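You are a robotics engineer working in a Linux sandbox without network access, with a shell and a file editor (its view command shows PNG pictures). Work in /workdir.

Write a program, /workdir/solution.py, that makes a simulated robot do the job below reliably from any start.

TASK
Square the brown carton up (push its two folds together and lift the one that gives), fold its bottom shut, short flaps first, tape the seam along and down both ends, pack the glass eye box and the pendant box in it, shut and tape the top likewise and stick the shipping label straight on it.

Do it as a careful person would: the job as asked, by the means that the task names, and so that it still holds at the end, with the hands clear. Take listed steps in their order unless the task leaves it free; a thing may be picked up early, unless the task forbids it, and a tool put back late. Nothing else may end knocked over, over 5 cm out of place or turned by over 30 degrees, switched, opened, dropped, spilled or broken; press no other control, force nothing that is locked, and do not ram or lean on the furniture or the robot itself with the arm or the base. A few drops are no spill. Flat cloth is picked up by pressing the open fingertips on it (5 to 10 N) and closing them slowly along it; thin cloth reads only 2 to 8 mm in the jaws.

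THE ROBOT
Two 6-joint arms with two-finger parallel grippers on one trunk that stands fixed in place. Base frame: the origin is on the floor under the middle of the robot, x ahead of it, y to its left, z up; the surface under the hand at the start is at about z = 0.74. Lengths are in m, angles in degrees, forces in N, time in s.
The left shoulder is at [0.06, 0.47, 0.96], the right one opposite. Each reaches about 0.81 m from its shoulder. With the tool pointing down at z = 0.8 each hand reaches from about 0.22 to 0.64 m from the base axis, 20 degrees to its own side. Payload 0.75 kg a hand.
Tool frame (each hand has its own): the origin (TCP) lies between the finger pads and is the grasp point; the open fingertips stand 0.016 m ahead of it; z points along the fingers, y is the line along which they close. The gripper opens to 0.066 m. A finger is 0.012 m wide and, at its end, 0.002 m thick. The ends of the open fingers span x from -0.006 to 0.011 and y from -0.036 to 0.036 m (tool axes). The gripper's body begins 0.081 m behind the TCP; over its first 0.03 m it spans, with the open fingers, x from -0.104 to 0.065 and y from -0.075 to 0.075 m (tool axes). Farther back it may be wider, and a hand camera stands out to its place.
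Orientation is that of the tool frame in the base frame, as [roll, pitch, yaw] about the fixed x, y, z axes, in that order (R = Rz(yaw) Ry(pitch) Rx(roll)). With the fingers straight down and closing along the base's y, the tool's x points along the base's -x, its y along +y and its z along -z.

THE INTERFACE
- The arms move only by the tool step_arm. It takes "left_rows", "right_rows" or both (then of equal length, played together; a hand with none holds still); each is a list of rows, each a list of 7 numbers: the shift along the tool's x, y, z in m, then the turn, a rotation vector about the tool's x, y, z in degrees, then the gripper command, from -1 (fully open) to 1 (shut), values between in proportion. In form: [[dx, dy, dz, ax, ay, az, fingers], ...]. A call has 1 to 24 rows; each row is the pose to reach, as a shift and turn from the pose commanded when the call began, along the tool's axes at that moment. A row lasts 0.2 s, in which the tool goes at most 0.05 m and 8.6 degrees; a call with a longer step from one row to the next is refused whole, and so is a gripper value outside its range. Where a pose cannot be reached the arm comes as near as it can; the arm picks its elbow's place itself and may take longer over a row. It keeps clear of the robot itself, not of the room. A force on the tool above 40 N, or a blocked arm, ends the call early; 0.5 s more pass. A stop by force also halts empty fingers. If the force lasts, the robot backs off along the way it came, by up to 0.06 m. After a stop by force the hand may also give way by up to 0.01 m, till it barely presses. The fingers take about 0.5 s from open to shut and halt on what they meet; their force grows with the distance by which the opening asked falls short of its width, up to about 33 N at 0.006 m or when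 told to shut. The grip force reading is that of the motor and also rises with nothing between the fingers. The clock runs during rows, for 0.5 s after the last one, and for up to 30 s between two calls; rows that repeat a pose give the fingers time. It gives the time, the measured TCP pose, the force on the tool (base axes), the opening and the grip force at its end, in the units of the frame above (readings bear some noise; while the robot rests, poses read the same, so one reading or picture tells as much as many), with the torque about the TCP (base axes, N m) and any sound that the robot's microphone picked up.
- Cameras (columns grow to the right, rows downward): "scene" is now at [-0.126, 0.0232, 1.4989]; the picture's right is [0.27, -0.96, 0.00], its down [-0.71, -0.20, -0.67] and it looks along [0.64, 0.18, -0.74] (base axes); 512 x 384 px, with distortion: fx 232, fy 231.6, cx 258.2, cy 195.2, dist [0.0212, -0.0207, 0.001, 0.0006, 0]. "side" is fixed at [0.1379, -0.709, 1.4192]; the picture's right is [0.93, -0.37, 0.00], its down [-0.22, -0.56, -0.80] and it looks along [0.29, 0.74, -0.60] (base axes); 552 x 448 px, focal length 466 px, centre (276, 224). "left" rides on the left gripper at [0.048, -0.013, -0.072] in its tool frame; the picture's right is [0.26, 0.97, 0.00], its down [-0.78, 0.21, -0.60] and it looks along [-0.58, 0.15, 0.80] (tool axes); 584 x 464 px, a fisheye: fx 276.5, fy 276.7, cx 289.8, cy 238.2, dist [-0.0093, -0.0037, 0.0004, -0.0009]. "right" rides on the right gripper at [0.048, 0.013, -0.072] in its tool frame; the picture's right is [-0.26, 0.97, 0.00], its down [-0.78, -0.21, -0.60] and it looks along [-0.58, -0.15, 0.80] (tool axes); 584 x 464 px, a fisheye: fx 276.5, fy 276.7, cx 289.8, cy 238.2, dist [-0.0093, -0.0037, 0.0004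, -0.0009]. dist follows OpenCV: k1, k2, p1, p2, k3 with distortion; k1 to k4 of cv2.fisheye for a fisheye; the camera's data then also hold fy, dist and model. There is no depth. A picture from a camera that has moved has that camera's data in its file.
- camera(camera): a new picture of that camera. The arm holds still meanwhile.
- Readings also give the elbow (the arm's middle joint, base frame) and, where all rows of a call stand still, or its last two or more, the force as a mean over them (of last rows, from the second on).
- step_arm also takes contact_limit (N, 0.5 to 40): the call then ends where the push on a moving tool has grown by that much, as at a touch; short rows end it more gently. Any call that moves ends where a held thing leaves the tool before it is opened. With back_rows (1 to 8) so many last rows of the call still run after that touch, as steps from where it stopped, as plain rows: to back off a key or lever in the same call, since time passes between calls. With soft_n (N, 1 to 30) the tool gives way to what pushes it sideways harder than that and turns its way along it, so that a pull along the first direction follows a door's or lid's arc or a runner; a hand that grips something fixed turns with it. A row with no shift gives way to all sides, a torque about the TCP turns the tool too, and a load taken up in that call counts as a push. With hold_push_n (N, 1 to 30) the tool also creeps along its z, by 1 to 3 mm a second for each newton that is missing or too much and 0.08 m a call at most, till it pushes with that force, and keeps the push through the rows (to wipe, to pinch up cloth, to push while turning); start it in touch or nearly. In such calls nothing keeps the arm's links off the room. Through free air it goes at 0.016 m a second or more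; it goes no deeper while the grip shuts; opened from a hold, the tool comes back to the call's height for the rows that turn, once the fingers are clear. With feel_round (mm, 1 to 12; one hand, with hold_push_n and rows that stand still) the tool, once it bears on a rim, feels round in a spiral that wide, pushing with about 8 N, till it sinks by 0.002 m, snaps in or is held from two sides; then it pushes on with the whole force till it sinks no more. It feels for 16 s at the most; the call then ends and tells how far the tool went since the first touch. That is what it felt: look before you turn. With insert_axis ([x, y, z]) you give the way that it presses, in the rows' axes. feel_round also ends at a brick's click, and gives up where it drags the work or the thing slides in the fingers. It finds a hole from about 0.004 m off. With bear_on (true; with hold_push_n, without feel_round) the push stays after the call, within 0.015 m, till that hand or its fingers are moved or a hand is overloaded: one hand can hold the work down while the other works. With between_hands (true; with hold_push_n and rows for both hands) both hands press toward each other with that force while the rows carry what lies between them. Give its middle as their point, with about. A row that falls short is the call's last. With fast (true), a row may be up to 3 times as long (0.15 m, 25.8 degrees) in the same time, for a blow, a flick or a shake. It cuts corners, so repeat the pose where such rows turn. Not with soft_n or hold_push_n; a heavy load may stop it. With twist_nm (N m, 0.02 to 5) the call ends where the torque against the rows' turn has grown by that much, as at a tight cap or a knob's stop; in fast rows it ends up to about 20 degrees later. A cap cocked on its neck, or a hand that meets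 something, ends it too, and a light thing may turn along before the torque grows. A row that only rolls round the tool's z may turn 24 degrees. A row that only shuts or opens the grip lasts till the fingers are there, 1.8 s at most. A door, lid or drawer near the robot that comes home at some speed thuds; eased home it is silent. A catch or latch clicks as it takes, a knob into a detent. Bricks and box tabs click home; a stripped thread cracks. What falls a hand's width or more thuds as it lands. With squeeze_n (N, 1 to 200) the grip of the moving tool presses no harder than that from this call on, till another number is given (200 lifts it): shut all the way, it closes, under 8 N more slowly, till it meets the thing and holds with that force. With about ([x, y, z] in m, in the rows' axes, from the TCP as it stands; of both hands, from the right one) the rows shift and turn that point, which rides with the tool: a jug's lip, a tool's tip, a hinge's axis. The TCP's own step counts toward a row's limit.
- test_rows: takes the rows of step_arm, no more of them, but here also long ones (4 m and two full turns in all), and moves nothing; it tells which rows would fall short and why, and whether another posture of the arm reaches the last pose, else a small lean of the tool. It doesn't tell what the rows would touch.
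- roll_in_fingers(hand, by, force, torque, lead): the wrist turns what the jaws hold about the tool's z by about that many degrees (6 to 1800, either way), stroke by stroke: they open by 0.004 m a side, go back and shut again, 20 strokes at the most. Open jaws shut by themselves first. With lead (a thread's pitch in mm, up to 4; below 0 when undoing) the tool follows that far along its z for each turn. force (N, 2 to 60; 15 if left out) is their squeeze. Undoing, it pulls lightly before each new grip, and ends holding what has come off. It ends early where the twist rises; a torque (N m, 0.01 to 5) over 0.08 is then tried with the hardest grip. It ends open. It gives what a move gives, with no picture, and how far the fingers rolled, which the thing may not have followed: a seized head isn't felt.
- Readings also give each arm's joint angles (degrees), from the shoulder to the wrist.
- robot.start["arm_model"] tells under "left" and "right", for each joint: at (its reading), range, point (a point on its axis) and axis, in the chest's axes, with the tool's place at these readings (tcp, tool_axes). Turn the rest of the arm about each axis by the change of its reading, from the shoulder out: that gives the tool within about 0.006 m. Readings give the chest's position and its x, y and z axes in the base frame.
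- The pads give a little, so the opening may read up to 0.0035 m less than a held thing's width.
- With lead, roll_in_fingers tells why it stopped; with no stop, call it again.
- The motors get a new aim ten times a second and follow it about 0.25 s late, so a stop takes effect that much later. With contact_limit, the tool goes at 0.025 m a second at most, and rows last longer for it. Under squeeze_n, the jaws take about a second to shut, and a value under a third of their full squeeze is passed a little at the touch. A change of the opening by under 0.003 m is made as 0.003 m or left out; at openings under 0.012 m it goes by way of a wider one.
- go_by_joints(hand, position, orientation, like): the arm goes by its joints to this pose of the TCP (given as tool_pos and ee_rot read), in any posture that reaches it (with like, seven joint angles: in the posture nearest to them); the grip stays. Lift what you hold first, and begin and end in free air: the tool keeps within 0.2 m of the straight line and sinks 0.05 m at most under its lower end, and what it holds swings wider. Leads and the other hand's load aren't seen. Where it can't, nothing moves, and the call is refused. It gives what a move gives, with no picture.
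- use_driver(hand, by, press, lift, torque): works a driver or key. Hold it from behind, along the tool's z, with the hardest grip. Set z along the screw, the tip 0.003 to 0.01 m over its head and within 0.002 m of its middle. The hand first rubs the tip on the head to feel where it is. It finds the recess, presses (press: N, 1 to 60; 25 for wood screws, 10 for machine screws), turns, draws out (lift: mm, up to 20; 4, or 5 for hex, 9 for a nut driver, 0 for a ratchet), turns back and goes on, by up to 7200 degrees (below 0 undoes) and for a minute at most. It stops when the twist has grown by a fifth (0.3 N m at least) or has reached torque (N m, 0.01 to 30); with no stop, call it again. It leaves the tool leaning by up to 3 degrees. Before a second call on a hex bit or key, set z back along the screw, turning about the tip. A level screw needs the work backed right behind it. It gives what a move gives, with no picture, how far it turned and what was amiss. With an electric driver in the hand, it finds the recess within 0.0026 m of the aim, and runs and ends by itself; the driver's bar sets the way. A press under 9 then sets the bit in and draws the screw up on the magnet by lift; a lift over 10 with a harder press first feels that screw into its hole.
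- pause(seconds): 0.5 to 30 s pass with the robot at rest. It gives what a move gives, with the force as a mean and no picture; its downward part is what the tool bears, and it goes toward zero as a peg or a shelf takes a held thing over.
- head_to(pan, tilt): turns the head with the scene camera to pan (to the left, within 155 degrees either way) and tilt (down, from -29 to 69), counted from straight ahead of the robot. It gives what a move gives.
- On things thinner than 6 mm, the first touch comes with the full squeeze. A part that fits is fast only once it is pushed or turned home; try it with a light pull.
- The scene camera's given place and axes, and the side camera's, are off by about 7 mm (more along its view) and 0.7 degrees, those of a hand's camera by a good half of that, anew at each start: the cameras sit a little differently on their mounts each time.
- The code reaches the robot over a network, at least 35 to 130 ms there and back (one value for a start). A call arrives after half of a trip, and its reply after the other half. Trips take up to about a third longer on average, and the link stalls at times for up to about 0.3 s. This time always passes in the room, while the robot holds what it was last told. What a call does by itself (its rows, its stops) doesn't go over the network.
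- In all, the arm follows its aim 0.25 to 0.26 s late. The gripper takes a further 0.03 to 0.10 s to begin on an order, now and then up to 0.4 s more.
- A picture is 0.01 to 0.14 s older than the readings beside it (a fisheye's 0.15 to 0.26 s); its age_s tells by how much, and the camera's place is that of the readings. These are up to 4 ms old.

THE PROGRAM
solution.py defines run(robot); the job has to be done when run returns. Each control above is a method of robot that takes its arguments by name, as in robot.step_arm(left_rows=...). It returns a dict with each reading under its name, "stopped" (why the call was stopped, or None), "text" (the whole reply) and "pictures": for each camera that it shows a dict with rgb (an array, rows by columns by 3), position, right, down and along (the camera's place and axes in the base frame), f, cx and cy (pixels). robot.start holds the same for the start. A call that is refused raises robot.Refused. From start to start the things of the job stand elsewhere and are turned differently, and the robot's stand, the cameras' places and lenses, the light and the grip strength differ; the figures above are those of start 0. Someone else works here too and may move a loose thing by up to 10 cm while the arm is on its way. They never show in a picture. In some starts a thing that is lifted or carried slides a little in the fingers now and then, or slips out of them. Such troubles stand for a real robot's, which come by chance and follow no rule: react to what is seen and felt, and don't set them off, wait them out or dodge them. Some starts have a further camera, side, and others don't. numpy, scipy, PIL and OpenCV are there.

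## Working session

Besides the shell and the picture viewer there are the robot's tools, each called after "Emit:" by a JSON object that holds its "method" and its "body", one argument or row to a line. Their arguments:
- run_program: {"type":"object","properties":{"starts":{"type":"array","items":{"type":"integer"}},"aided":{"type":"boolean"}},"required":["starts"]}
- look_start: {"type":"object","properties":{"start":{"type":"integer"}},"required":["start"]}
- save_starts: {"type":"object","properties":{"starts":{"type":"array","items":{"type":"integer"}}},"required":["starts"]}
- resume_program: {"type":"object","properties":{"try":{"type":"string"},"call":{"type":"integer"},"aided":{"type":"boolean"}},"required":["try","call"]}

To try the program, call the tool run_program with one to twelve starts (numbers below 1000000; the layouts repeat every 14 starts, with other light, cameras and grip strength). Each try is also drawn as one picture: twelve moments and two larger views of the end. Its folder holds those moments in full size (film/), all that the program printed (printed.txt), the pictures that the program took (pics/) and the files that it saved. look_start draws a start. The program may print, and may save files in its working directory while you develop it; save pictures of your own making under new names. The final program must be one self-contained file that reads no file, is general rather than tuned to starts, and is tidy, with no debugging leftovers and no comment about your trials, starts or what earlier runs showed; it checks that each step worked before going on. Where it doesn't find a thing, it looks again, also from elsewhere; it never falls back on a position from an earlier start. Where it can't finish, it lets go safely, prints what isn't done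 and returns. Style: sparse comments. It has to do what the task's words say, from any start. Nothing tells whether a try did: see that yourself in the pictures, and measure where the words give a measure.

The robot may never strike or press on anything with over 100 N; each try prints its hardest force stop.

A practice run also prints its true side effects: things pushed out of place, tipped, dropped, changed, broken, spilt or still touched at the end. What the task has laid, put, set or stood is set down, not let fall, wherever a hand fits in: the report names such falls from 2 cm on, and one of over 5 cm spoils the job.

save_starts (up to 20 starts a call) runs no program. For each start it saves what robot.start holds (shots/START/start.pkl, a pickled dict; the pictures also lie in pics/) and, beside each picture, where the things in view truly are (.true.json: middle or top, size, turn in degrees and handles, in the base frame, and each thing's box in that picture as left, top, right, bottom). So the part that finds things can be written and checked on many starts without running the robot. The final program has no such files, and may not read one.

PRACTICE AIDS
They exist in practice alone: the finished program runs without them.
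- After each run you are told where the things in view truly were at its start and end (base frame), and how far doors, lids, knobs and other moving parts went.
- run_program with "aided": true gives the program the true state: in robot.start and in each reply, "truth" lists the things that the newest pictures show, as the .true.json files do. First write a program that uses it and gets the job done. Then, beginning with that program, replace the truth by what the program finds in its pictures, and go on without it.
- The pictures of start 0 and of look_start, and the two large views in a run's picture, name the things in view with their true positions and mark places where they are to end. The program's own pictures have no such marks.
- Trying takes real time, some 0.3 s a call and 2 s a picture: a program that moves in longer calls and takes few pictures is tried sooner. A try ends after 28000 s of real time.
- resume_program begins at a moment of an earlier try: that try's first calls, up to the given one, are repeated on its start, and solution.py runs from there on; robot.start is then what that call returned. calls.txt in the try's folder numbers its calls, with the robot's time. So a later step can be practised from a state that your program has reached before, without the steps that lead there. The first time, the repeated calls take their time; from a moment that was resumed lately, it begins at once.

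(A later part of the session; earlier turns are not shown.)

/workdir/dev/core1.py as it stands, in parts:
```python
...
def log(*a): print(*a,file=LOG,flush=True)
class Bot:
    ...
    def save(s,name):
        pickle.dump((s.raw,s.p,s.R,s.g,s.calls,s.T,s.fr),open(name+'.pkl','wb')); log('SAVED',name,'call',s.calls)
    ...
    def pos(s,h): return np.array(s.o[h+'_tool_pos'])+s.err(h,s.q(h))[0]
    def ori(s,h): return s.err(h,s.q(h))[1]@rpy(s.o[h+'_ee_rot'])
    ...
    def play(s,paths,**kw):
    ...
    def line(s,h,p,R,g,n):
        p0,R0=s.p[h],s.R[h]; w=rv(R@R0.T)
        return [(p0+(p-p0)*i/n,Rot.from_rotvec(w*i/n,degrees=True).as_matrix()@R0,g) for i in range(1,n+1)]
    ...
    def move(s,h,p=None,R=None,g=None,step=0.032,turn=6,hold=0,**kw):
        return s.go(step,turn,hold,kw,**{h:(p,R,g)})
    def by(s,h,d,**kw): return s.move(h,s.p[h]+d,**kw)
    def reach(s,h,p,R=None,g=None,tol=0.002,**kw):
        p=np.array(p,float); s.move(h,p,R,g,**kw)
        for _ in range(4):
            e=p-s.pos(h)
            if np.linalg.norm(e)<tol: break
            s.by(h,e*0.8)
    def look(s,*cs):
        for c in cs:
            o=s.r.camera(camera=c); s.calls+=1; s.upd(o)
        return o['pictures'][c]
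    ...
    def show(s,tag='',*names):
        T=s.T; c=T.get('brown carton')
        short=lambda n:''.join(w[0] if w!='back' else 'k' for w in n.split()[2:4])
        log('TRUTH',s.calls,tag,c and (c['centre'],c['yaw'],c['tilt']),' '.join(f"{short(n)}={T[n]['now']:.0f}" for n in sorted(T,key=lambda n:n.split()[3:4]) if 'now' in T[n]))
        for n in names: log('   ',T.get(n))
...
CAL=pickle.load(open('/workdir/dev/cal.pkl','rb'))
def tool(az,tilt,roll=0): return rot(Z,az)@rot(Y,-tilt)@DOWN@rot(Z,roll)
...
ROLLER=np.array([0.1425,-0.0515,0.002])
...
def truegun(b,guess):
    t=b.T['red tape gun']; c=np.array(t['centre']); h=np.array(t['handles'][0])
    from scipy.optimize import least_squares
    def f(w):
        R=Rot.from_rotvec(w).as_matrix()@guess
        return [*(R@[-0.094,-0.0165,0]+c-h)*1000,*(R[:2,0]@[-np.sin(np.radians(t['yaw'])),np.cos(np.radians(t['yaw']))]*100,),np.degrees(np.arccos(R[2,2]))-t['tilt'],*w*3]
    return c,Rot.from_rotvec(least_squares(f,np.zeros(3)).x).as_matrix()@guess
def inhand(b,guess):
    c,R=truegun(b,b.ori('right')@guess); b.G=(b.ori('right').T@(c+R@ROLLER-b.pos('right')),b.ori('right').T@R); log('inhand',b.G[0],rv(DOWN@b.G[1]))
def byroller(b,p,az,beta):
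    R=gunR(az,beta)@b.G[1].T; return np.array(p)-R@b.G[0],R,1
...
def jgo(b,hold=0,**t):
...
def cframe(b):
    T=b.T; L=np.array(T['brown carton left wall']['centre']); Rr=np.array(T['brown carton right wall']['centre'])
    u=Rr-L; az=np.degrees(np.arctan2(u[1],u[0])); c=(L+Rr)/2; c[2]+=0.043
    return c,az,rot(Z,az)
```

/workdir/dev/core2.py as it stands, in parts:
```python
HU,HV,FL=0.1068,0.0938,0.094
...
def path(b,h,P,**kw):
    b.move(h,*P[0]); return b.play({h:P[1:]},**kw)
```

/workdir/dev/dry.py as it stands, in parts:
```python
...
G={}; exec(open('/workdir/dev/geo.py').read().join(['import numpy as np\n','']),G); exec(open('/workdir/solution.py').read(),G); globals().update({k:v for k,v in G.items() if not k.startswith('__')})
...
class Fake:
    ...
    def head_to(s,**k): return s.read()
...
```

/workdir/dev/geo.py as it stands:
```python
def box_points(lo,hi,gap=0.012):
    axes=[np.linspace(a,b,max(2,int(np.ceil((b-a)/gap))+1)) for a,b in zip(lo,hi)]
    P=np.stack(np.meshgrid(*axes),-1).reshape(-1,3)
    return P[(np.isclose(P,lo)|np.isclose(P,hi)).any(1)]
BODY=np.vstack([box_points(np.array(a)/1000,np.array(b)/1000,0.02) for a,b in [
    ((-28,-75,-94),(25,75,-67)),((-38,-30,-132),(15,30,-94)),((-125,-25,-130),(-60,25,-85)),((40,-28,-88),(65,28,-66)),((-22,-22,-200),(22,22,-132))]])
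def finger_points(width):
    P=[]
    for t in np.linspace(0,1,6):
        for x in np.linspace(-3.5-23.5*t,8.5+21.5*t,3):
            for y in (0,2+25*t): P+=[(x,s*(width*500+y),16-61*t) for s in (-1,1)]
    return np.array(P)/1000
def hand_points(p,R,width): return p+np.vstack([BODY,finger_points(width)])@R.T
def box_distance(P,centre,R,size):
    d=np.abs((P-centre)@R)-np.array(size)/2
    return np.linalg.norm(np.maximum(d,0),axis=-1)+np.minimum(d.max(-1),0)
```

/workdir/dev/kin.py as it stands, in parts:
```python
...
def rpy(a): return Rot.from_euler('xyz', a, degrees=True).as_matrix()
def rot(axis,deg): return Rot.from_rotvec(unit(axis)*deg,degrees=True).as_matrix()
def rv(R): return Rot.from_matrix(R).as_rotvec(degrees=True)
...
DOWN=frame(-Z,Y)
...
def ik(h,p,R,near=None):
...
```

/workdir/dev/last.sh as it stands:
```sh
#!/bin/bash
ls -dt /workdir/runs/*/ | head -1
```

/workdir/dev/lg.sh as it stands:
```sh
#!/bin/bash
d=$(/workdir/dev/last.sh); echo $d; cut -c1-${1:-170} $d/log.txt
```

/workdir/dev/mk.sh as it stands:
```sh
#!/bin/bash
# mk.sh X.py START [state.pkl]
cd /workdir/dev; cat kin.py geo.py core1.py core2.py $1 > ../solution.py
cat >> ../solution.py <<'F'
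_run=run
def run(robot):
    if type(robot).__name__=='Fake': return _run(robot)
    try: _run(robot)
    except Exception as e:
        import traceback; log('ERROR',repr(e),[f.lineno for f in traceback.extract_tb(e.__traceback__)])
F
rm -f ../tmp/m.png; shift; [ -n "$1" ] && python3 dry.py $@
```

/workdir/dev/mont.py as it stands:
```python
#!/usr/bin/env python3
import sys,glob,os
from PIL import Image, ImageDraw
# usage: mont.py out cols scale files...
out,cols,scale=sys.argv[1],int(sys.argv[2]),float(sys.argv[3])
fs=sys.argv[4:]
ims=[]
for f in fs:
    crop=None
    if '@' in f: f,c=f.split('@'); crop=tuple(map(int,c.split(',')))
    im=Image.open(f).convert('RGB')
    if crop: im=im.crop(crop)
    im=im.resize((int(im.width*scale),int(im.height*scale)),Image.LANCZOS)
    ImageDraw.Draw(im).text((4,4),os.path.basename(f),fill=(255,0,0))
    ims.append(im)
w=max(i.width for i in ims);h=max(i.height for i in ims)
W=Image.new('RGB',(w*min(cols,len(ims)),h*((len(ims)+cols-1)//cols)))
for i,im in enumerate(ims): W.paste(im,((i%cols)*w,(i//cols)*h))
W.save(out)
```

View /workdir/runs/034_start1/film.png

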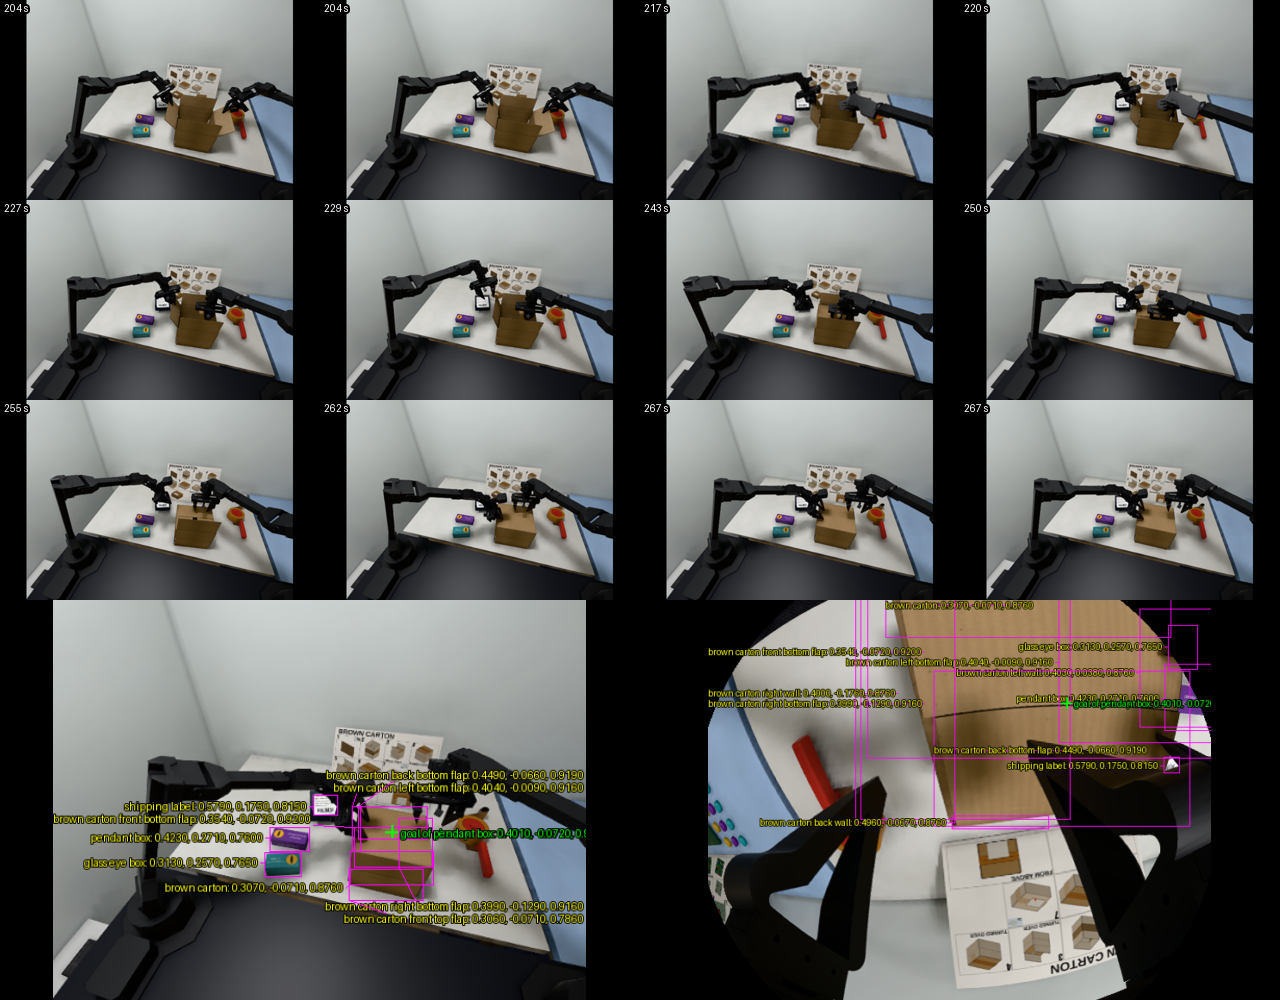

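```bash
cd /workdir; cat dev/e4.py | head -40; cat dev/e5.py | head -30;  ls runs; ls runs/01[2-7]*/pics | head -80; cat dev/dry.py
```

```text
def run(robot):
    b=Bot(robot,CAL[1],'/workdir/runs/009_start1/over.pkl'); b.show()
    c=b.T['brown carton']; a=c['yaw']+90; Q=rot(Z,a); o=np.array([*c['centre'][:2],0.74])
    P=lambda x,y,z:o+Q@[x,y,z]
    RR=b.R['right']
    def arc(t0,t1,r=0.177):
        path=[(tip(P(0,-0.105-r*np.cos(np.radians(t))-0.004*np.sin(np.radians(t)),r*np.sin(np.radians(t))+0.004),RR),RR,-0.2) for t in np.linspace(t0,t1,int(abs(t1-t0)/8)+2)]
        b.move('right',*path[0]); b.play({'right':path}); b.look('scene'); b.show(t1)
    for T in (10,20,40,80,160,320):
        for i in range(int(np.ceil(T/30))): b.pause(T/np.ceil(T/30))
        arc(128,45); arc(45,128)
def run(robot):
    b=Bot(robot,CAL[1]); data=[]
    b.move('right',[0.42,-0.42,1.0],tool(0,20)); b.look('right')
    g=[t for n,t in b.T.items() if 'tape' in n][0]; c=np.array(g['centre']); Q=rot(Z,g['yaw'])
    for tgt,R,d in [([0,0,0],tool(0,-20),0.25),([0.09,0,0],tool(0,-15),0.17),([-0.07,0,0],tool(0,-30),0.17),([0.09,0,0],tool(-80,10),0.18),([-0.04,0,0],tool(-90,10),0.18),([0.09,0,0],tool(80,10),0.18),([-0.04,0,0],tool(90,10),0.18)]:
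        p=aim('right',c+Q@tgt,R,d)
        try:
            b.move('right',[*b.p['right'][:2],0.92]); b.move('right',[*p[:2],0.92],R); b.move('right',p,R,hold=1)
            data.append(calpic(b,'right',b.look('right')))
        except RuntimeError as e: log(e)
    pickle.dump((g,data),open('gun.pkl','wb'))
002_start0
003_start0
003_start1
003_start3
004_start0
005_start0
006_start1
007_start1
008_start1
009_start1
010_start1
011_start1
012_start1
013_start1
014_start1
015_start1
016_start1
017_start1
018_start1
019_start1
020_start1
021_start1
022_start1
023_start1
024_start1
025_start1
026_start1
027_start1
028_start1
029_start1
030_start1
031_start1
032_start1
033_start1
034_start1
runs/012_start1/pics:
055_side.json
055_side.png
060_scene.json
060_scene.png
063_scene.json
063_scene.png
068_scene.json
068_scene.png
071_scene.json
071_scene.png
078_scene.json
078_scene.png
081_scene.json
081_scene.png
090_scene.json
090_scene.png
093_scene.json
093_scene.png
108_scene.json
108_scene.png
111_scene.json
111_scene.png
133_scene.json
133_scene.png
136_scene.json
136_scene.png

runs/013_start1/pics:
000_left.json
000_left.png
000_right.json
000_right.png
000_scene.json
000_scene.png
000_side.json
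000_side.png
002_scene.json
002_scene.png

runs/014_start1/pics:
000_left.json
000_left.png
000_right.json
000_right.png
000_scene.json
000_scene.png
000_side.json
000_side.png
002_right.json
002_right.png
015_right.json
015_right.png

runs/015_start1/pics:
000_left.json
000_left.png
000_right.json
000_right.png
000_scene.json
000_scene.png
000_side.json
000_side.png
002_right.json
002_right.png
007_right.json
007_right.png
013_right.json
013_right.png
019_right.json
019_right.png
026_right.json
026_right.png

runs/016_start1/pics:
000_left.json
000_left.png
000_right.json
000_right.png
000_scene.json
#!/usr/bin/env python3
# dry run of solution.py on an ideal robot: dry.py START|state.pkl
import sys,os,pickle,json,glob,numpy as np,traceback
os.makedirs('/workdir/tmp/dry',exist_ok=True); os.chdir('/workdir/tmp/dry')
G={}; exec(open('/workdir/dev/geo.py').read().join(['import numpy as np\n','']),G); exec(open('/workdir/solution.py').read(),G); globals().update({k:v for k,v in G.items() if not k.startswith('__')})
start=int(sys.argv[1]); state=sys.argv[2] if len(sys.argv)>2 else None
class Fake:
    class Refused(Exception): pass
    def __init__(s):
        s.o=pickle.load(open(f'/workdir/shots/{start}/start.pkl','rb')); s.T={}
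        for f in glob.glob(f'/workdir/shots/{start}/pics/*.true.json'):
            for t in json.load(open(f))['things']: s.T[t['name']]=t
        if start==1: s.T['red tape gun']={'name':'red tape gun','centre':[0.58,-0.384,0.769],'size':[0.307,0.125,0.058],'yaw':-1.0,'tilt':0,'handles':[[0.486,-0.399,0.769]]}
        s.raw={h:(np.array(s.o[h+'_tool_pos']),rpy(s.o[h+'_ee_rot'])) for h in SIDE}; s.g={h:-1 for h in SIDE}; s.n=0
        s.q={h:np.delete(s.o[h+'_joint angles'],2) for h in SIDE}
        if state:
            st=pickle.load(open('/workdir/runs/'+state,'rb')); s.raw=st[0]; s.g=st[3]; s.n=st[4]; s.T.update(st[5]); s.q={h:None for h in SIDE}
        s.start=s.read(); s.n-=1
    def read(s):
        s.n+=1; o=dict(s.o); o.update(stopped=None,text='',truth=list(s.T.values()))
        for h,(p,R) in s.raw.items():
            s.q[h]=ik(h,p,R,s.q[h]); o[h+'_tool_pos']=p; o[h+'_ee_rot']=Rot.from_matrix(R).as_euler('xyz',degrees=True); o[h+'_joint angles']=np.insert(s.q[h],2,0)
        o['pictures']={c:o['pictures'].get(c,o['pictures']['scene']) for c in('left','right','scene','side')}
        return o
    def step_arm(s,**kw):
        worst={}; P={}
        n=len(kw.get('left_rows') or kw.get('right_rows')); base=dict(s.raw)
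        for i in range(n):
            for h in SIDE:
                if h+'_rows' in kw:
                    r=kw[h+'_rows'][i]; p0,R0=base[h]; p=p0+R0@r[:3]; R=R0@Rot.from_rotvec(r[3:6],degrees=True).as_matrix()
                    w=rv(s.raw[h][1].T@R)
                    if np.linalg.norm(p-s.raw[h][0])>0.05 or (np.linalg.norm(w)>8.6): print(s.n+1,h,'ROW TOO LONG',i,p-s.raw[h][0],w)
                    s.raw[h]=(p,R); s.g[h]=r[6]; q=ik(h,p,R,s.q[h])
                    if np.abs(q-s.q[h]).max()>25: print(s.n+1,h,'joint jump',q.round())
                    s.q[h]=q
                    worst[h,'j6']=min(worst.get((h,'j6'),1),q[4]/1000)
                c=CAL[start][h]; p,R,e,w=fk(h,s.q[h]+c[:6]); P[h]=hand_points(p+c[12:]/1000,R,0.033*(1-s.g[h]))
                if h+'_rows' not in kw: continue
                d={'table':P[h][:,2].min()-0.74,'platform':box_distance(np.vstack([P[h],w-[0,0,0.03]]),[-0.11,0,0.733],np.eye(3),[0.6,1.4,0.2]).min()}
                for k,t in s.T.items():
                    if 'size' in t and len(t['size'])==3 and 'carton' not in k and not(h=='right' and 'gun' in k): d[k]=box_distance(P[h],t['centre'],rot(Z,t['yaw']),t['size']).min()
                for k,v in d.items(): worst[h,k]=min(worst.get((h,k),1),v)
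            D=np.linalg.norm(P['left'][:,None]-P['right'],axis=-1)
            if D.min()-0.01<worst.get(('both','hands'),1):
                worst['both','hands']=D.min()-0.01; a,c=np.unravel_index(D.argmin(),D.shape); L=np.vstack([BODY,finger_points(0.03)]); who=(i,(L[a]*1000).round(),(L[c]*1000).round())
        for k,v in worst.items():
            if v<0.01: print(s.n+1,*k,round(v*1000),*(who if k[0]=='both' else ()))
        return s.read()
    def camera(s,camera): return s.read()
    def pause(s,seconds): return s.read()
    def head_to(s,**k): return s.read()
try: G['run'](Fake()); print('dry ok')
except Exception as e: print('DRY FAIL',repr(e),[f.lineno for f in traceback.extract_tb(e.__traceback__) if f.name=='run'],traceback.extract_tb(e.__traceback__)[-1]); os.system('tail -1 log.txt')
```

```bash
cd /workdir; python3 dev/mont.py tmp/m.png 2 1 runs/015_start1/pics/0{07,13,19,26}_right.png; ls tmp; for f in runs/016_start1/solution.py; do sed -n '/^def run/,$p' $f | head -30; done
```

```text
a.py
all_a.png
all_b.png
b.py
c.py
cal_res.pkl
dry
g.py
m.png
m2.png
pp.txt
s0_left.png
s0_right.png
s0_scene.png
s0_side.png
s1.py
s2.py
def run(robot):
    b=Bot(robot,CAL[1]); data=[]
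    b.move('right',[0.42,-0.42,1.0],tool(0,20)); b.look('right')
    g=[t for n,t in b.T.items() if 'tape' in n][0]; c=np.array(g['centre']); Q=rot(Z,g['yaw'])
    R=tool(g['yaw'],0); p=c+Q@[-0.06,-0.014,0]
    b.move('right',[*p[:2],0.85],R,-0.6); b.reach('right',[*p[:2],0.80]); b.reach('right',[*p[:2],0.762],step=0.01)
    b.move('right',g=1,hold=4); b.look('right'); b.show('grip','red tape gun')
    b.by('right',[0,0,0.03],step=0.005); b.look('right'); b.show('lift','red tape gun')
    b.by('right',[0,0,0.2],step=0.02); b.look('right'); b.show('lift','red tape gun')
    b.save('lifted')
    def gunR(az,beta): return rot(Z,az)@rot(Y,beta)@rot(X,90)@DOWN
    b.move('right',[0.30,-0.1,1.1],gunR(0,20),step=0.02,turn=4); b.look('right','scene'); b.show('up','red tape gun')
    b.save('upright')
    r=b.pos('right')+b.ori('right')@[-0.2025,-0.0375,-0.007]; log(r)
    for R,d in [(tool(-90,90),0.14),(tool(-90,60),0.14),(tool(-60,50),0.14),(tool(-60,110),0.14),(tool(-120,100),0.14)]:
        try:
            b.move('left',aim('left',r+[0,0.03,0],R,d+0.05),R); b.move('left',aim('left',r+[0,0.03,0],R,d),R,hold=1)
            data.append(calpic(b,'left',b.look('left')))
        except RuntimeError as e: log(e)
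    pickle.dump((b.pos('right'),b.ori('right'),data),open('gun.pkl','wb'))
```

View /workdir/tmp/m.png

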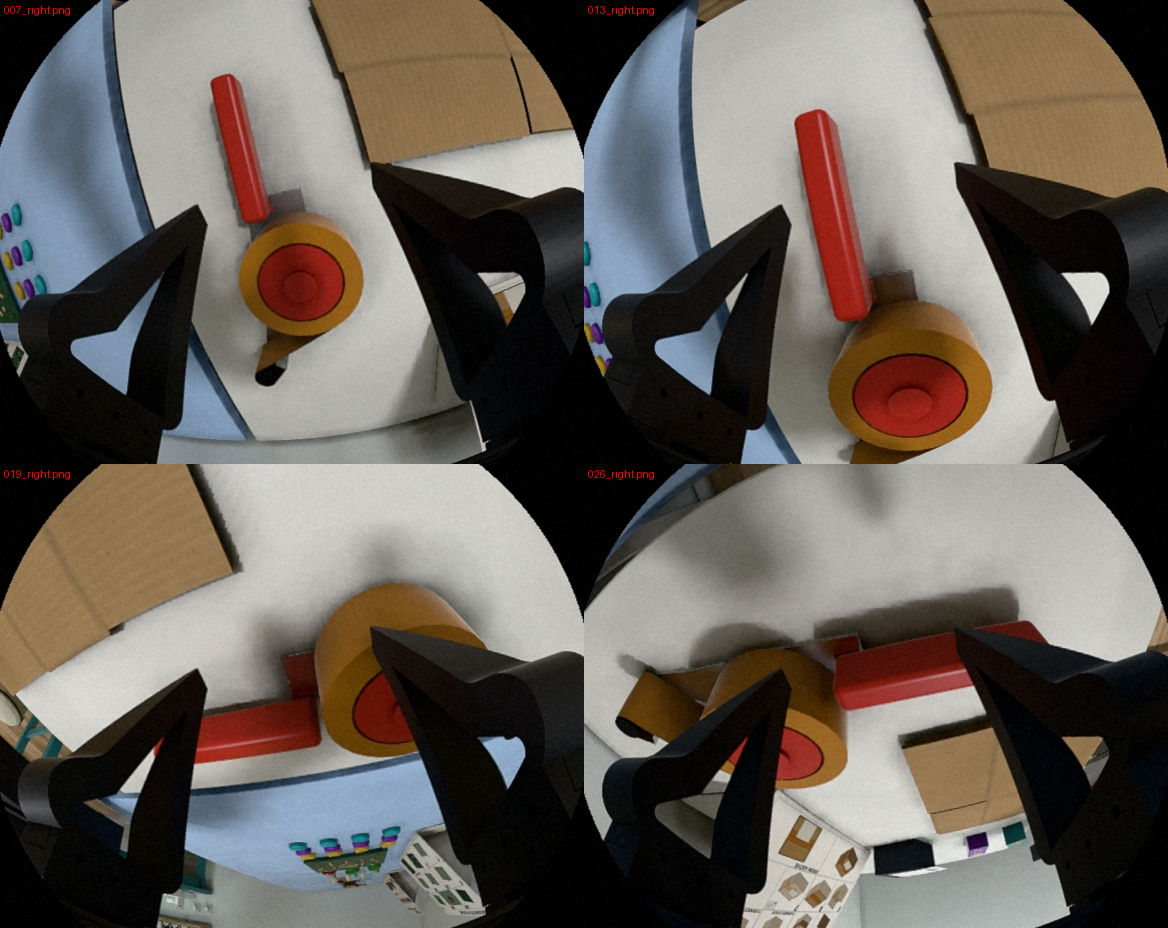

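```bash
cd /workdir; ls runs/016_start1/pics/*.png runs/017_start1/pics/*.png | xargs -n1 basename | tr '\n' ' '; python3 dev/mont.py tmp/m.png 2 1 $(ls runs/016_start1/pics/*left.png | tail -n +2 | head -4)
```

```text
000_left.png 000_right.png 000_scene.png 000_side.png 002_right.png 013_right.png 015_right.png 018_right.png 021_right.png 022_scene.png 026_left.png 029_left.png 033_left.png 036_left.png 023_scene.png 027_left.png 029_left.png 032_left.png 034_left.png 038_left.png 039_scene.png 
```

View /workdir/tmp/m.png

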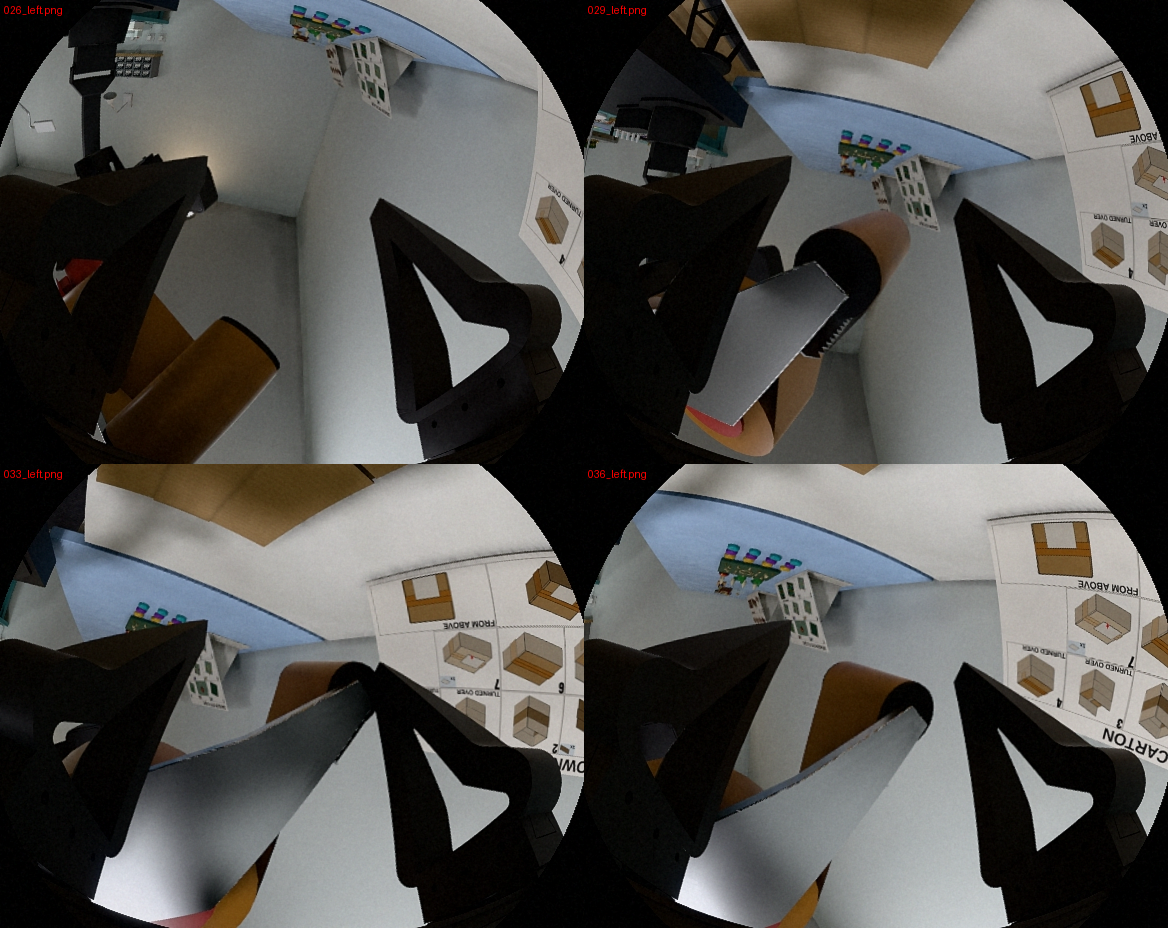

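```bash
cd /workdir; cat > dev/e17.py <<'E'
def run(robot):
    b=Bot(robot,CAL[1],'/workdir/runs/034_start1/held.pkl'); c,az,Q=cframe(b)
    g={'centre':[0.58,-0.384,0.769],'yaw':-1.0}; gc=np.array(g['centre']); G=rot(Z,g['yaw'])
    R=tool(g['yaw'],33); p=gc+G@[-0.06,-0.014,0]
    b.by('right',[0,-0.1,0.03]); jgo(b,right=([*p[:2],0.87],R,-0.6)); b.look('right'); b.reach('right',[*p[:2],0.80]); b.reach('right',[*p[:2],0.765],step=0.01)
    b.move('right',g=1,hold=4); b.look('right','scene'); b.show('grip','red tape gun')
    b.by('right',[0,0,0.04],step=0.008); b.look('scene'); b.show('lift','red tape gun')
    b.by('right',[-0.05,0,0.28],step=0.025); b.look('scene'); b.show('lift','red tape gun')
    Gi=(DOWN@rot(Y,0)).T; Gi=tool(0,37).T
    b.G=(Gi@(ROLLER-[-0.06,-0.014,-0.004]),Gi)
    jgo(b,right=byroller(b,c+Q@[HU+0.08,0,-0.02],az,92)); b.look('scene','side'); b.show('hang','red tape gun')
    if type(robot).__name__!='Fake': inhand(b,Gi)
    b.save('hang')
E
dev/mk.sh e17.py 1 034_start1/held.pkl
```

```text
114 right j6 8
115 right j6 9
116 right j6 8
117 right j6 9
118 right j6 7
119 right j6 6
119 right table 6
120 right j6 6
120 right table 6
123 right j6 6
dry ok
```

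```bash
cd /workdir; sed -i "s/tool(g\['yaw'\],33)/tool(g['yaw'],26)/" dev/e17.py; dev/mk.sh e17.py 1 034_start1/held.pkl
```

```text
119 right table 6
120 right table 10
121 right table 5
123 right table 3
124 right table 3
dry ok
```

Emit:
{"method": "resume_program", "body": {
  "try": "034_start1",
  "call": 110,
  "aided": true
}}

```text
start 1: the program ran to its end; ended at 285 s after 17 calls; force stops 0; side effects: carton back bottom is still touched; carton front bottom is still touched; picture: runs/035_start1/film.png
truly, at the start (base frame, m): brown carton middle [0.39, -0.009, 0.742], turned -88.0 degrees; glass eye box middle [0.313, 0.257, 0.765], turned 107.0 degrees; brown carton inside top [0.352, -0.01, 0.836], turned -88.0 degrees; pendant box middle [0.423, 0.271, 0.76], turned -88.0 degrees; shipping label middle [0.579, 0.175, 0.815], turned -74.0 degrees; brown carton left bottom flap middle [0.303, 0.001, 0.749], turned to 0.0 degrees (shut 90.0, open 0.0); brown carton front bottom flap middle [0.299, -0.012, 0.742], turned to 0.0 degrees (shut 90.0, open 0.0); brown carton left wall middle [0.389, 0.004, 0.749], turned to 2.0 degrees (shut 90.0, open 0.0); brown carton back bottom flap middle [0.306, -0.197, 0.752], turned to 0.0 degrees (shut 90.0, open 0.0); brown carton back wall middle [0.396, -0.193, 0.752], turned to 178.0 degrees (shut 90.0, open 0.0); brown carton left top flap middle [0.475, 0.007, 0.749], turned to 0.0 degrees (shut 90.0, open 0.0); brown carton front top flap middle [0.48, -0.005, 0.742], turned to 0.0 degrees (shut 90.0, open 0.0); brown carton back top flap middle [0.486, -0.19, 0.752], turned to 0.0 degrees (shut 90.0, open 0.0); label feeder middle [0.604, 0.182, 0.777], turned -74.0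 degrees
truly, at the end (base frame, m): brown carton middle [0.309, -0.071, 0.876], turned -91.0 degrees; glass eye box middle [0.313, 0.257, 0.765], turned 107.0 degrees; brown carton inside top [0.404, -0.072, 0.914], turned -91.0 degrees; pendant box middle [0.423, 0.271, 0.76], turned -88.0 degrees; shipping label middle [0.579, 0.175, 0.815], turned -74.0 degrees; brown carton left bottom flap middle [0.406, -0.009, 0.916], turned to 89.7 degrees (shut 90.0, open 0.0); brown carton left wall middle [0.405, 0.038, 0.876], turned to 92.0 degrees (shut 90.0, open 0.0); brown carton front bottom flap middle [0.356, -0.072, 0.921], turned to 88.4 degrees (shut 90.0, open 0.0); brown carton back bottom flap middle [0.451, -0.066, 0.92], turned to 89.5 degrees (shut 90.0, open 0.0); brown carton right bottom flap middle [0.401, -0.129, 0.916], turned to 89.7 degrees (shut 90.0, open 0.0); brown carton back wall middle [0.498, -0.067, 0.876], turned to 88.0 degrees (shut 90.0, open 0.0); brown carton left top flap middle [0.405, 0.037, 0.79], turned to 0.6 degrees (shut 90.0, open 0.0); brown carton front top flap middle [0.308, -0.071, 0.786], turned to -2.1 degrees (shut 90.0, open 0.0); brown carton right wall middle [0.403, -0.176, 0.876], turned to 92.0 degrees (shut 90.0, open 0.0); brown carton back top flap middle [0.495, -0.067, 0.786], turned to 3.9 degrees (shut 90.0, open 0.0); brown carton right top flap middle [0.402, -0.176, 0.79], turned to 0.0 degrees (shut 90.0, open 0.0)
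truly, parts that move: brown carton left bottom flap turns from 90 (shut) to 0 (open) degrees: 0 at the start, -41.1 to 91.5 on the way, 89.7 at the end; brown carton front bottom flap turns from 90 (shut) to 0 (open) degrees: 0 at the start, -0.2 to 90.2 on the way, 88.4 at the end; brown carton left wall turns from 90 (shut) to 0 (open) degrees: 2 at the start, 2 to 92 on the way, 92 at the end; brown carton back bottom flap turns from 90 (shut) to 0 (open) degrees: 0 at the start, -1.5 to 90.3 on the way, 89.5 at the end; brown carton back wall turns from 90 (shut) to 0 (open) degrees: 178 at the start, 88 to 178 on the way, 88 at the end; brown carton left top flap turns from 90 (shut) to 0 (open) degrees: 0 at the start, 0 to 0.7 on the way, 0.6 at the end; brown carton front top flap turns from 90 (shut) to 0 (open) degrees: 0 at the start, -2.1 to 2.8 on the way, -2.1 at the end; brown carton back top flap turns from 90 (shut) to 0 (open) degrees: 0 at the start, -0.4 to 3.9 on the way, 3.9 at the end
```

```bash
cd /workdir; dev/lg.sh 170 | grep -vE "^[0-9]+ [0-9]+ \(" ; ls runs/035_start1/pics/*.png | xargs -n1 basename | tr '\n' ' ';  python3 dev/mont.py tmp/m.png 2 1 $(ls runs/035_start1/pics/*.png | tail -2)
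```

```text
/workdir/runs/035_start1/
111 268 r [ 0.407 -0.255  1.028] e [ 0 -3 -3] [0 1 0] F [4 2 1] w 66.1
112 270 r [ 0.52  -0.397  0.87 ] e [-2 -2 -2] [1 1 0] F [0 0 2] w 52.8
114 272 r [ 0.52  -0.397  0.8  ] e [-1 -2 -1] [ 1  1 -1] F [1 0 2] w 52.8
115 273 r [ 0.521 -0.395  0.801] e [-1 -2 -1] [1 0 0] F [-3 -1  1] w 52.8
116 274 r [ 0.52  -0.397  0.765] e [-2  0 -2] [1 0 0] F [1 0 1] w 52.8
117 275 r [ 0.521 -0.397  0.766] e [-1 -1 -2] [1 0 0] F [-3  0  2] w 52.8
118 277 r [ 0.521 -0.397  0.766] e [-1 -1 -1] [1 0 0] F [-4  0  2] w 21.7
TRUTH 120 grip ([0.309, -0.071, 0.876], -91.0, 90) lb=90 fb=90 kb=90 rb=90 lt=1 ft=-2 kt=4 rt=0 lw=92 kw=88 rw=92
    {'name': 'red tape gun', 'centre': [0.581, -0.382, 0.769], 'size': [0.307, 0.125, 0.058], 'yaw': -2.0, 'tilt': 0, 'foot_top_z': [0.74, 0.798], 'handles': [[0.487, -0.
121 279 r [ 0.521 -0.397  0.806] e [ -3  -2 -10] [0 1 0] F [ 2  1 -7] w 21.7
TRUTH 122 lift ([0.309, -0.071, 0.876], -91.0, 90) lb=90 fb=90 kb=90 rb=90 lt=1 ft=-2 kt=4 rt=0 lw=92 kw=88 rw=92
    {'name': 'red tape gun', 'centre': [0.579, -0.383, 0.792], 'size': [0.307, 0.125, 0.058], 'yaw': -1.0, 'tilt': 9, 'foot_top_z': [0.739, 0.844], 'handles': [[0.487, -0
123 282 r [ 0.471 -0.397  1.086] e [ -3  -5 -14] [1 2 0] F [ 2  2 -6] w 21.7
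TRUTH 124 lift ([0.309, -0.071, 0.876], -91.0, 90) lb=90 fb=90 kb=90 rb=90 lt=1 ft=-2 kt=4 rt=0 lw=92 kw=88 rw=92
    {'name': 'red tape gun', 'centre': [0.532, -0.383, 1.061], 'size': [0.307, 0.125, 0.058], 'yaw': -1.0, 'tilt': 14, 'foot_top_z': [0.994, 1.128], 'handles': [[0.441, -
125 284 r [ 0.456 -0.38   1.081] e [0 0 0] [0 0 0] F [ 0  0 -1] w 0.0 heard: thud stopped in row 8 (right hand): the held thing left the tool;
TRUTH 127 hang ([0.309, -0.071, 0.876], -91.0, 90) lb=90 fb=88 kb=90 rb=90 lt=1 ft=-2 kt=4 rt=0 lw=92 kw=88 rw=92
    {'name': 'red tape gun', 'centre': [0.532, -0.383, 1.061], 'size': [0.307, 0.125, 0.058], 'yaw': -1.0, 'tilt': 14, 'foot_top_z': [0.994, 1.128], 'handles': [[0.441, -
inhand [-0.088  -0.1426  0.1534] [ 14.6447  42.3168 -37.6341]
SAVED hang call 127
139_scene.png 142_right.png 148_right.png 149_scene.png 151_scene.png 153_scene.png 155_scene.png 156_side.png 
```

View /workdir/tmp/m.png

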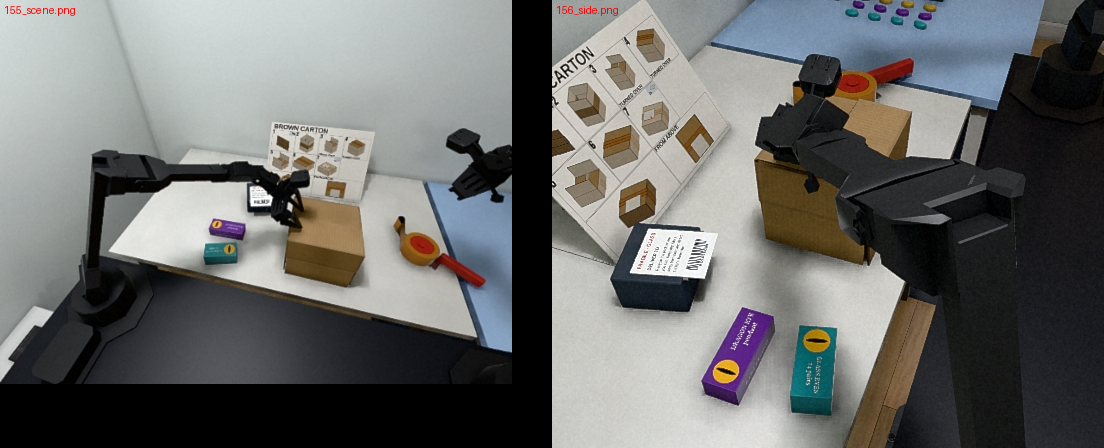

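```bash
cd /workdir; ls runs/035_start1/film; tail -8 runs/035_start1/calls.txt | cut -c1-300; python3 dev/mont.py tmp/m.png 3 1.5 runs/035_start1/pics/148_right.png@100,0,500,300 $(for f in $(ls runs/035_start1/film/*.png | sed -n '7,11p'); do echo $f@300,100,512,330; done)
```

```text
00_204s.png
01_217s.png
02_229s.png
03_241s.png
04_255s.png
05_267s.png
06_267s.png
07_277s.png
08_279s.png
09_282s.png
10_284s.png
11_285s.png
120 276.8 s camera
121 278.6 s step_arm
122 278.7 s camera
123 281.7 s step_arm
124 281.8 s camera
125 284.3 s step_arm
126 284.4 s camera
127 284.5 s camera
```

View /workdir/tmp/m.png

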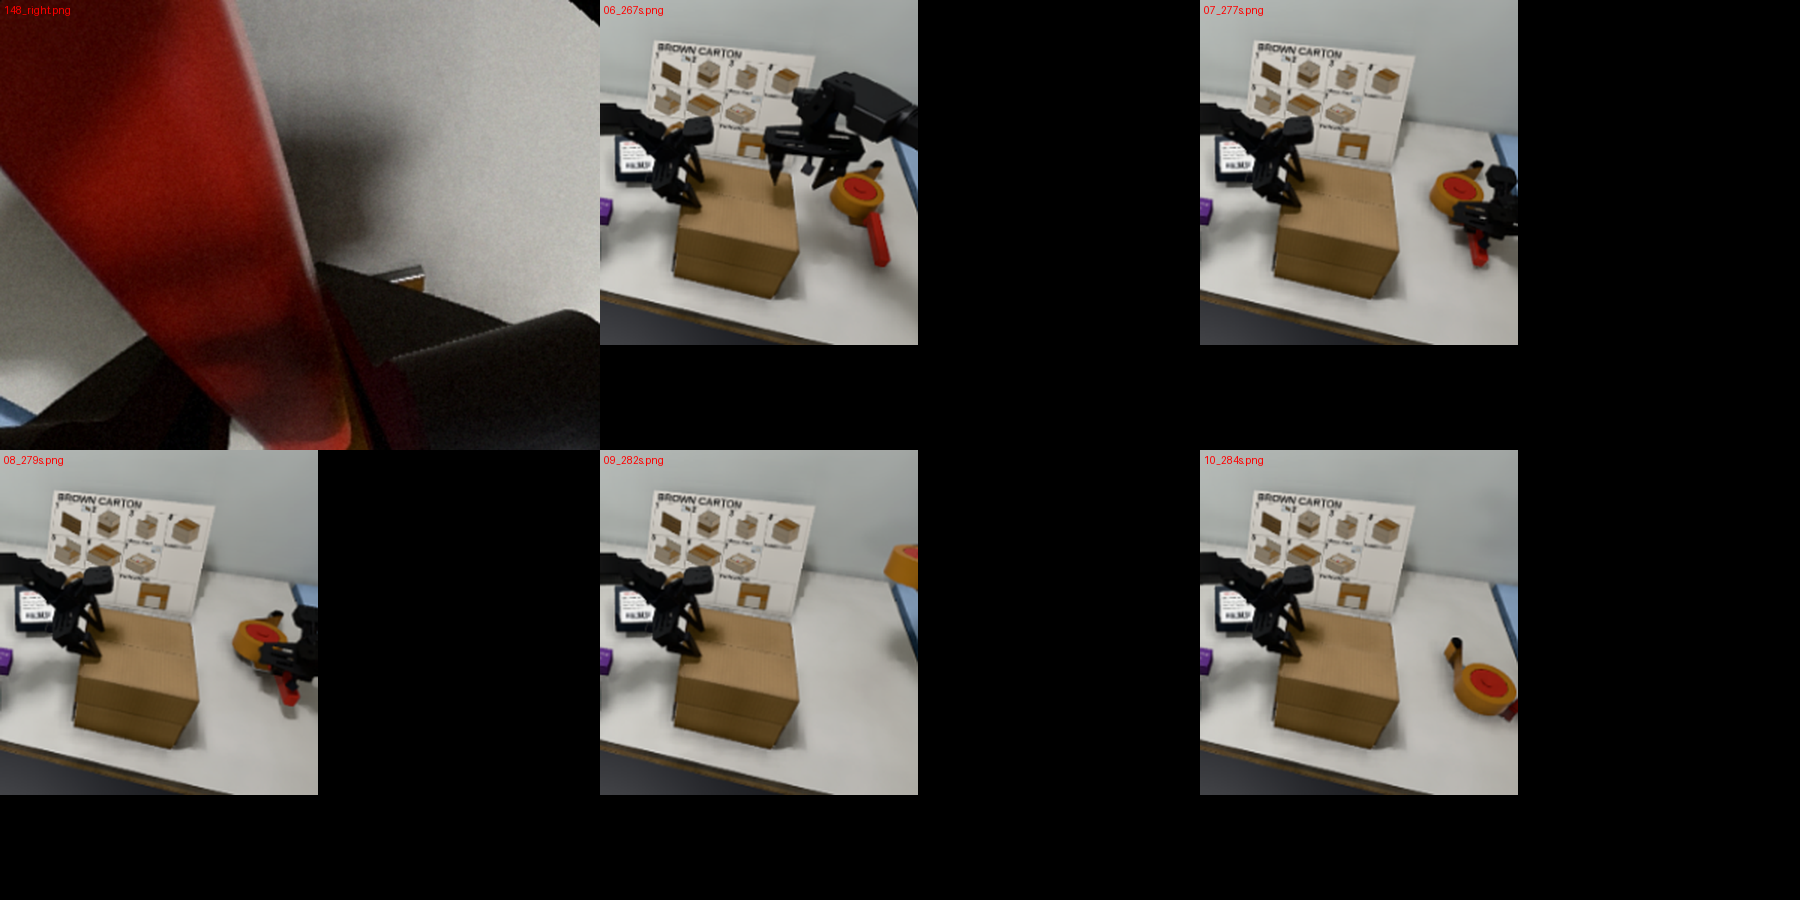

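```bash
cd /workdir; cat >> dev/core2.py <<'E'
def fresh(robot,cal,calls,g,state=None):
    b=Bot(robot,cal,state); b.calls=calls
    for h,v in g.items():
        b.g[h]=v; b.raw[h]=(np.array(b.o[h+'_tool_pos']),rpy(b.o[h+'_ee_rot'])); b.p[h],b.R[h]=b.pos(h),b.ori(h)
    return b
def gunpose(b,Gi):
    if type(b.r).__name__=='Fake': return
    c,R=truegun(b,b.ori('right')@Gi); p,H=b.pos('right'),b.ori('right')
    log('   TCP in gun',(R.T@(p-c)*1000).round(),'tool z in gun',(R.T@H[:,2]).round(2),'y',(R.T@H[:,1]).round(2),'gun x',R[:,0].round(2),'z',R[:,2].round(2),'w',b.o['right_width'],b.o['right_gripper_force'])
E
cat > dev/e18.py <<'E'
def run(robot):
    b=fresh(robot,CAL[1],124,{'right':1},'/workdir/runs/034_start1/held.pkl'); c,az,Q=cframe(b)
    robot.head_to(pan=-15,tilt=40); b.calls+=1
    Gi=tool(0,39).T; b.G=(Gi@(ROLLER-[-0.06,-0.014,-0.004]),Gi)
    p,R,_=byroller(b,c+Q@[HU+0.08,0,-0.02],az,92); P=b.line('right',p,R,1,24)
    b.look('scene'); gunpose(b,Gi)
    for i in range(0,24,3):
        if b.play({'right':P[i:i+3]}): return
        b.look('scene'); gunpose(b,Gi)
    b.look('scene','side'); inhand(b,Gi); b.save('hang')
E
dev/mk.sh e18.py; python3 - <<'E'
import sys; sys.path.insert(0,'/workdir/dev')
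from kin import *
def tool(az,tilt,roll=0): return rot(Z,az)@rot(Y,-tilt)@DOWN@rot(Z,roll)
def gunR(az,beta): return rot(Z,az)@rot(Y,beta)@rot(X,90)
R0=tool(-1,26); R1=gunR(-91,92)@tool(0,39); w=rv(R1@R0.T); print(w)
for t in np.linspace(0,1,9):
    R=Rot.from_rotvec(w*t,degrees=True).as_matrix()@R0
    print(ik('right',np.array([0.47,-0.4,1.08])*(1-t)+t*np.array([0.39,-0.3,1.1]),R).round())
E
```

```text
[-111.2929   -0.4994  139.8821]
[13. -6. 96. -7. 64. 15.]
[ 18.  -7.  98. -14.  65.   2.]
[ 23.  -8. 100. -22.  65. -12.]
[ 29. -10. 103. -29.  65. -26.]
[ 33. -12. 106. -35.  63. -41.]
[ 37. -14. 110. -41.  60. -56.]
[ 40. -17. 114. -44.  57. -74.]
[ 43. -19. 117. -45.  54. -93.]
[  44.  -22.  118.  -44.   51. -115.]
```

Emit:
{"method": "resume_program", "body": {
  "try": "035_start1",
  "call": 124,
  "aided": true
}}

```text
start 1: the program ran to its end; ended at 294 s after 20 calls; force stops 0; side effects: carton back bottom is still touched; carton front bottom is still touched; parcel gun is still touched; picture: runs/036_start1/film.png
truly, at the start (base frame, m): brown carton middle [0.39, -0.009, 0.742], turned -88.0 degrees; glass eye box middle [0.313, 0.257, 0.765], turned 107.0 degrees; brown carton inside top [0.352, -0.01, 0.836], turned -88.0 degrees; pendant box middle [0.423, 0.271, 0.76], turned -88.0 degrees; shipping label middle [0.579, 0.175, 0.815], turned -74.0 degrees; brown carton left bottom flap middle [0.303, 0.001, 0.749], turned to 0.0 degrees (shut 90.0, open 0.0); brown carton front bottom flap middle [0.299, -0.012, 0.742], turned to 0.0 degrees (shut 90.0, open 0.0); brown carton left wall middle [0.389, 0.004, 0.749], turned to 2.0 degrees (shut 90.0, open 0.0); brown carton back bottom flap middle [0.306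, -0.197, 0.752], turned to 0.0 degrees (shut 90.0, open 0.0); brown carton back wall middle [0.396, -0.193, 0.752], turned to 178.0 degrees (shut 90.0, open 0.0); brown carton left top flap middle [0.475, 0.007, 0.749], turned to 0.0 degrees (shut 90.0, open 0.0); brown carton front top flap middle [0.48, -0.005, 0.742], turned to 0.0 degrees (shut 90.0, open 0.0); brown carton back top flap middle [0.486, -0.19, 0.752], turned to 0.0 degrees (shut 90.0, open 0.0); label feeder middle [0.604, 0.182, 0.777], turned -74.0 degrees
truly, at the end (base frame, m): brown carton middle [0.31, -0.071, 0.876], turned -91.0 degrees; glass eye box middle [0.313, 0.257, 0.765], turned 107.0 degrees; brown carton inside top [0.404, -0.072, 0.913], turned -91.0 degrees; pendant box middle [0.423, 0.271, 0.76], turned -88.0 degrees; shipping label middle [0.579, 0.175, 0.815], turned -74.0 degrees; brown carton left bottom flap middle [0.406, -0.009, 0.916], turned to 89.8 degrees (shut 90.0, open 0.0); brown carton left wall middle [0.405, 0.038, 0.876], turned to 92.0 degrees (shut 90.0, open 0.0); red tape gun middle [0.407, -0.311, 1.046], turned 68.0 degrees; brown carton front bottom flap middle [0.357, -0.072, 0.92], turned to 89.5 degrees (shut 90.0, open 0.0); brown carton back bottom flap middle [0.451, -0.066, 0.92], turned to 90.0 degrees (shut 90.0, open 0.0); brown carton right bottom flap middle [0.402, -0.129, 0.916], turned to 89.8 degrees (shut 90.0, open 0.0); brown carton back wall middle [0.498, -0.067, 0.876], turned to 88.0 degrees (shut 90.0, open 0.0); brown carton left top flap middle [0.405, 0.037, 0.79], turned to 0.6 degrees (shut 90.0, open 0.0); brown carton front top flap middle [0.308, -0.071, 0.786], turned to -2.3 degrees (shut 90.0, open 0.0); brown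 carton right wall middle [0.403, -0.176, 0.876], turned to 92.0 degrees (shut 90.0, open 0.0); brown carton right top flap middle [0.403, -0.176, 0.79], turned to 0.0 degrees (shut 90.0, open 0.0)
truly, parts that move: brown carton left bottom flap turns from 90 (shut) to 0 (open) degrees: 0 at the start, 0 to 89.9 on the way, 89.8 at the end; brown carton front bottom flap turns from 90 (shut) to 0 (open) degrees: 0 at the start, 0 to 89.5 on the way, 89.5 at the end; brown carton left wall turns from 90 (shut) to 0 (open) degrees: 2 at the start, 2 to 92 on the way, 92 at the end; brown carton back bottom flap turns from 90 (shut) to 0 (open) degrees: 0 at the start, 0 to 90.2 on the way, 90 at the end; brown carton back wall turns from 90 (shut) to 0 (open) degrees: 178 at the start, 88 to 178 on the way, 88 at the end; brown carton left top flap turns from 90 (shut) to 0 (open) degrees: 0 at the start, 0 to 0.6 on the way, 0.6 at the end; brown carton front top flap turns from 90 (shut) to 0 (open) degrees: 0 at the start, -2.3 to 0 on the way, -2.3 at the end; brown carton back top flap turns from 90 (shut) to 0 (open) degrees: 0 at the start, 0 to 0 on the way, 0 at the end
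```

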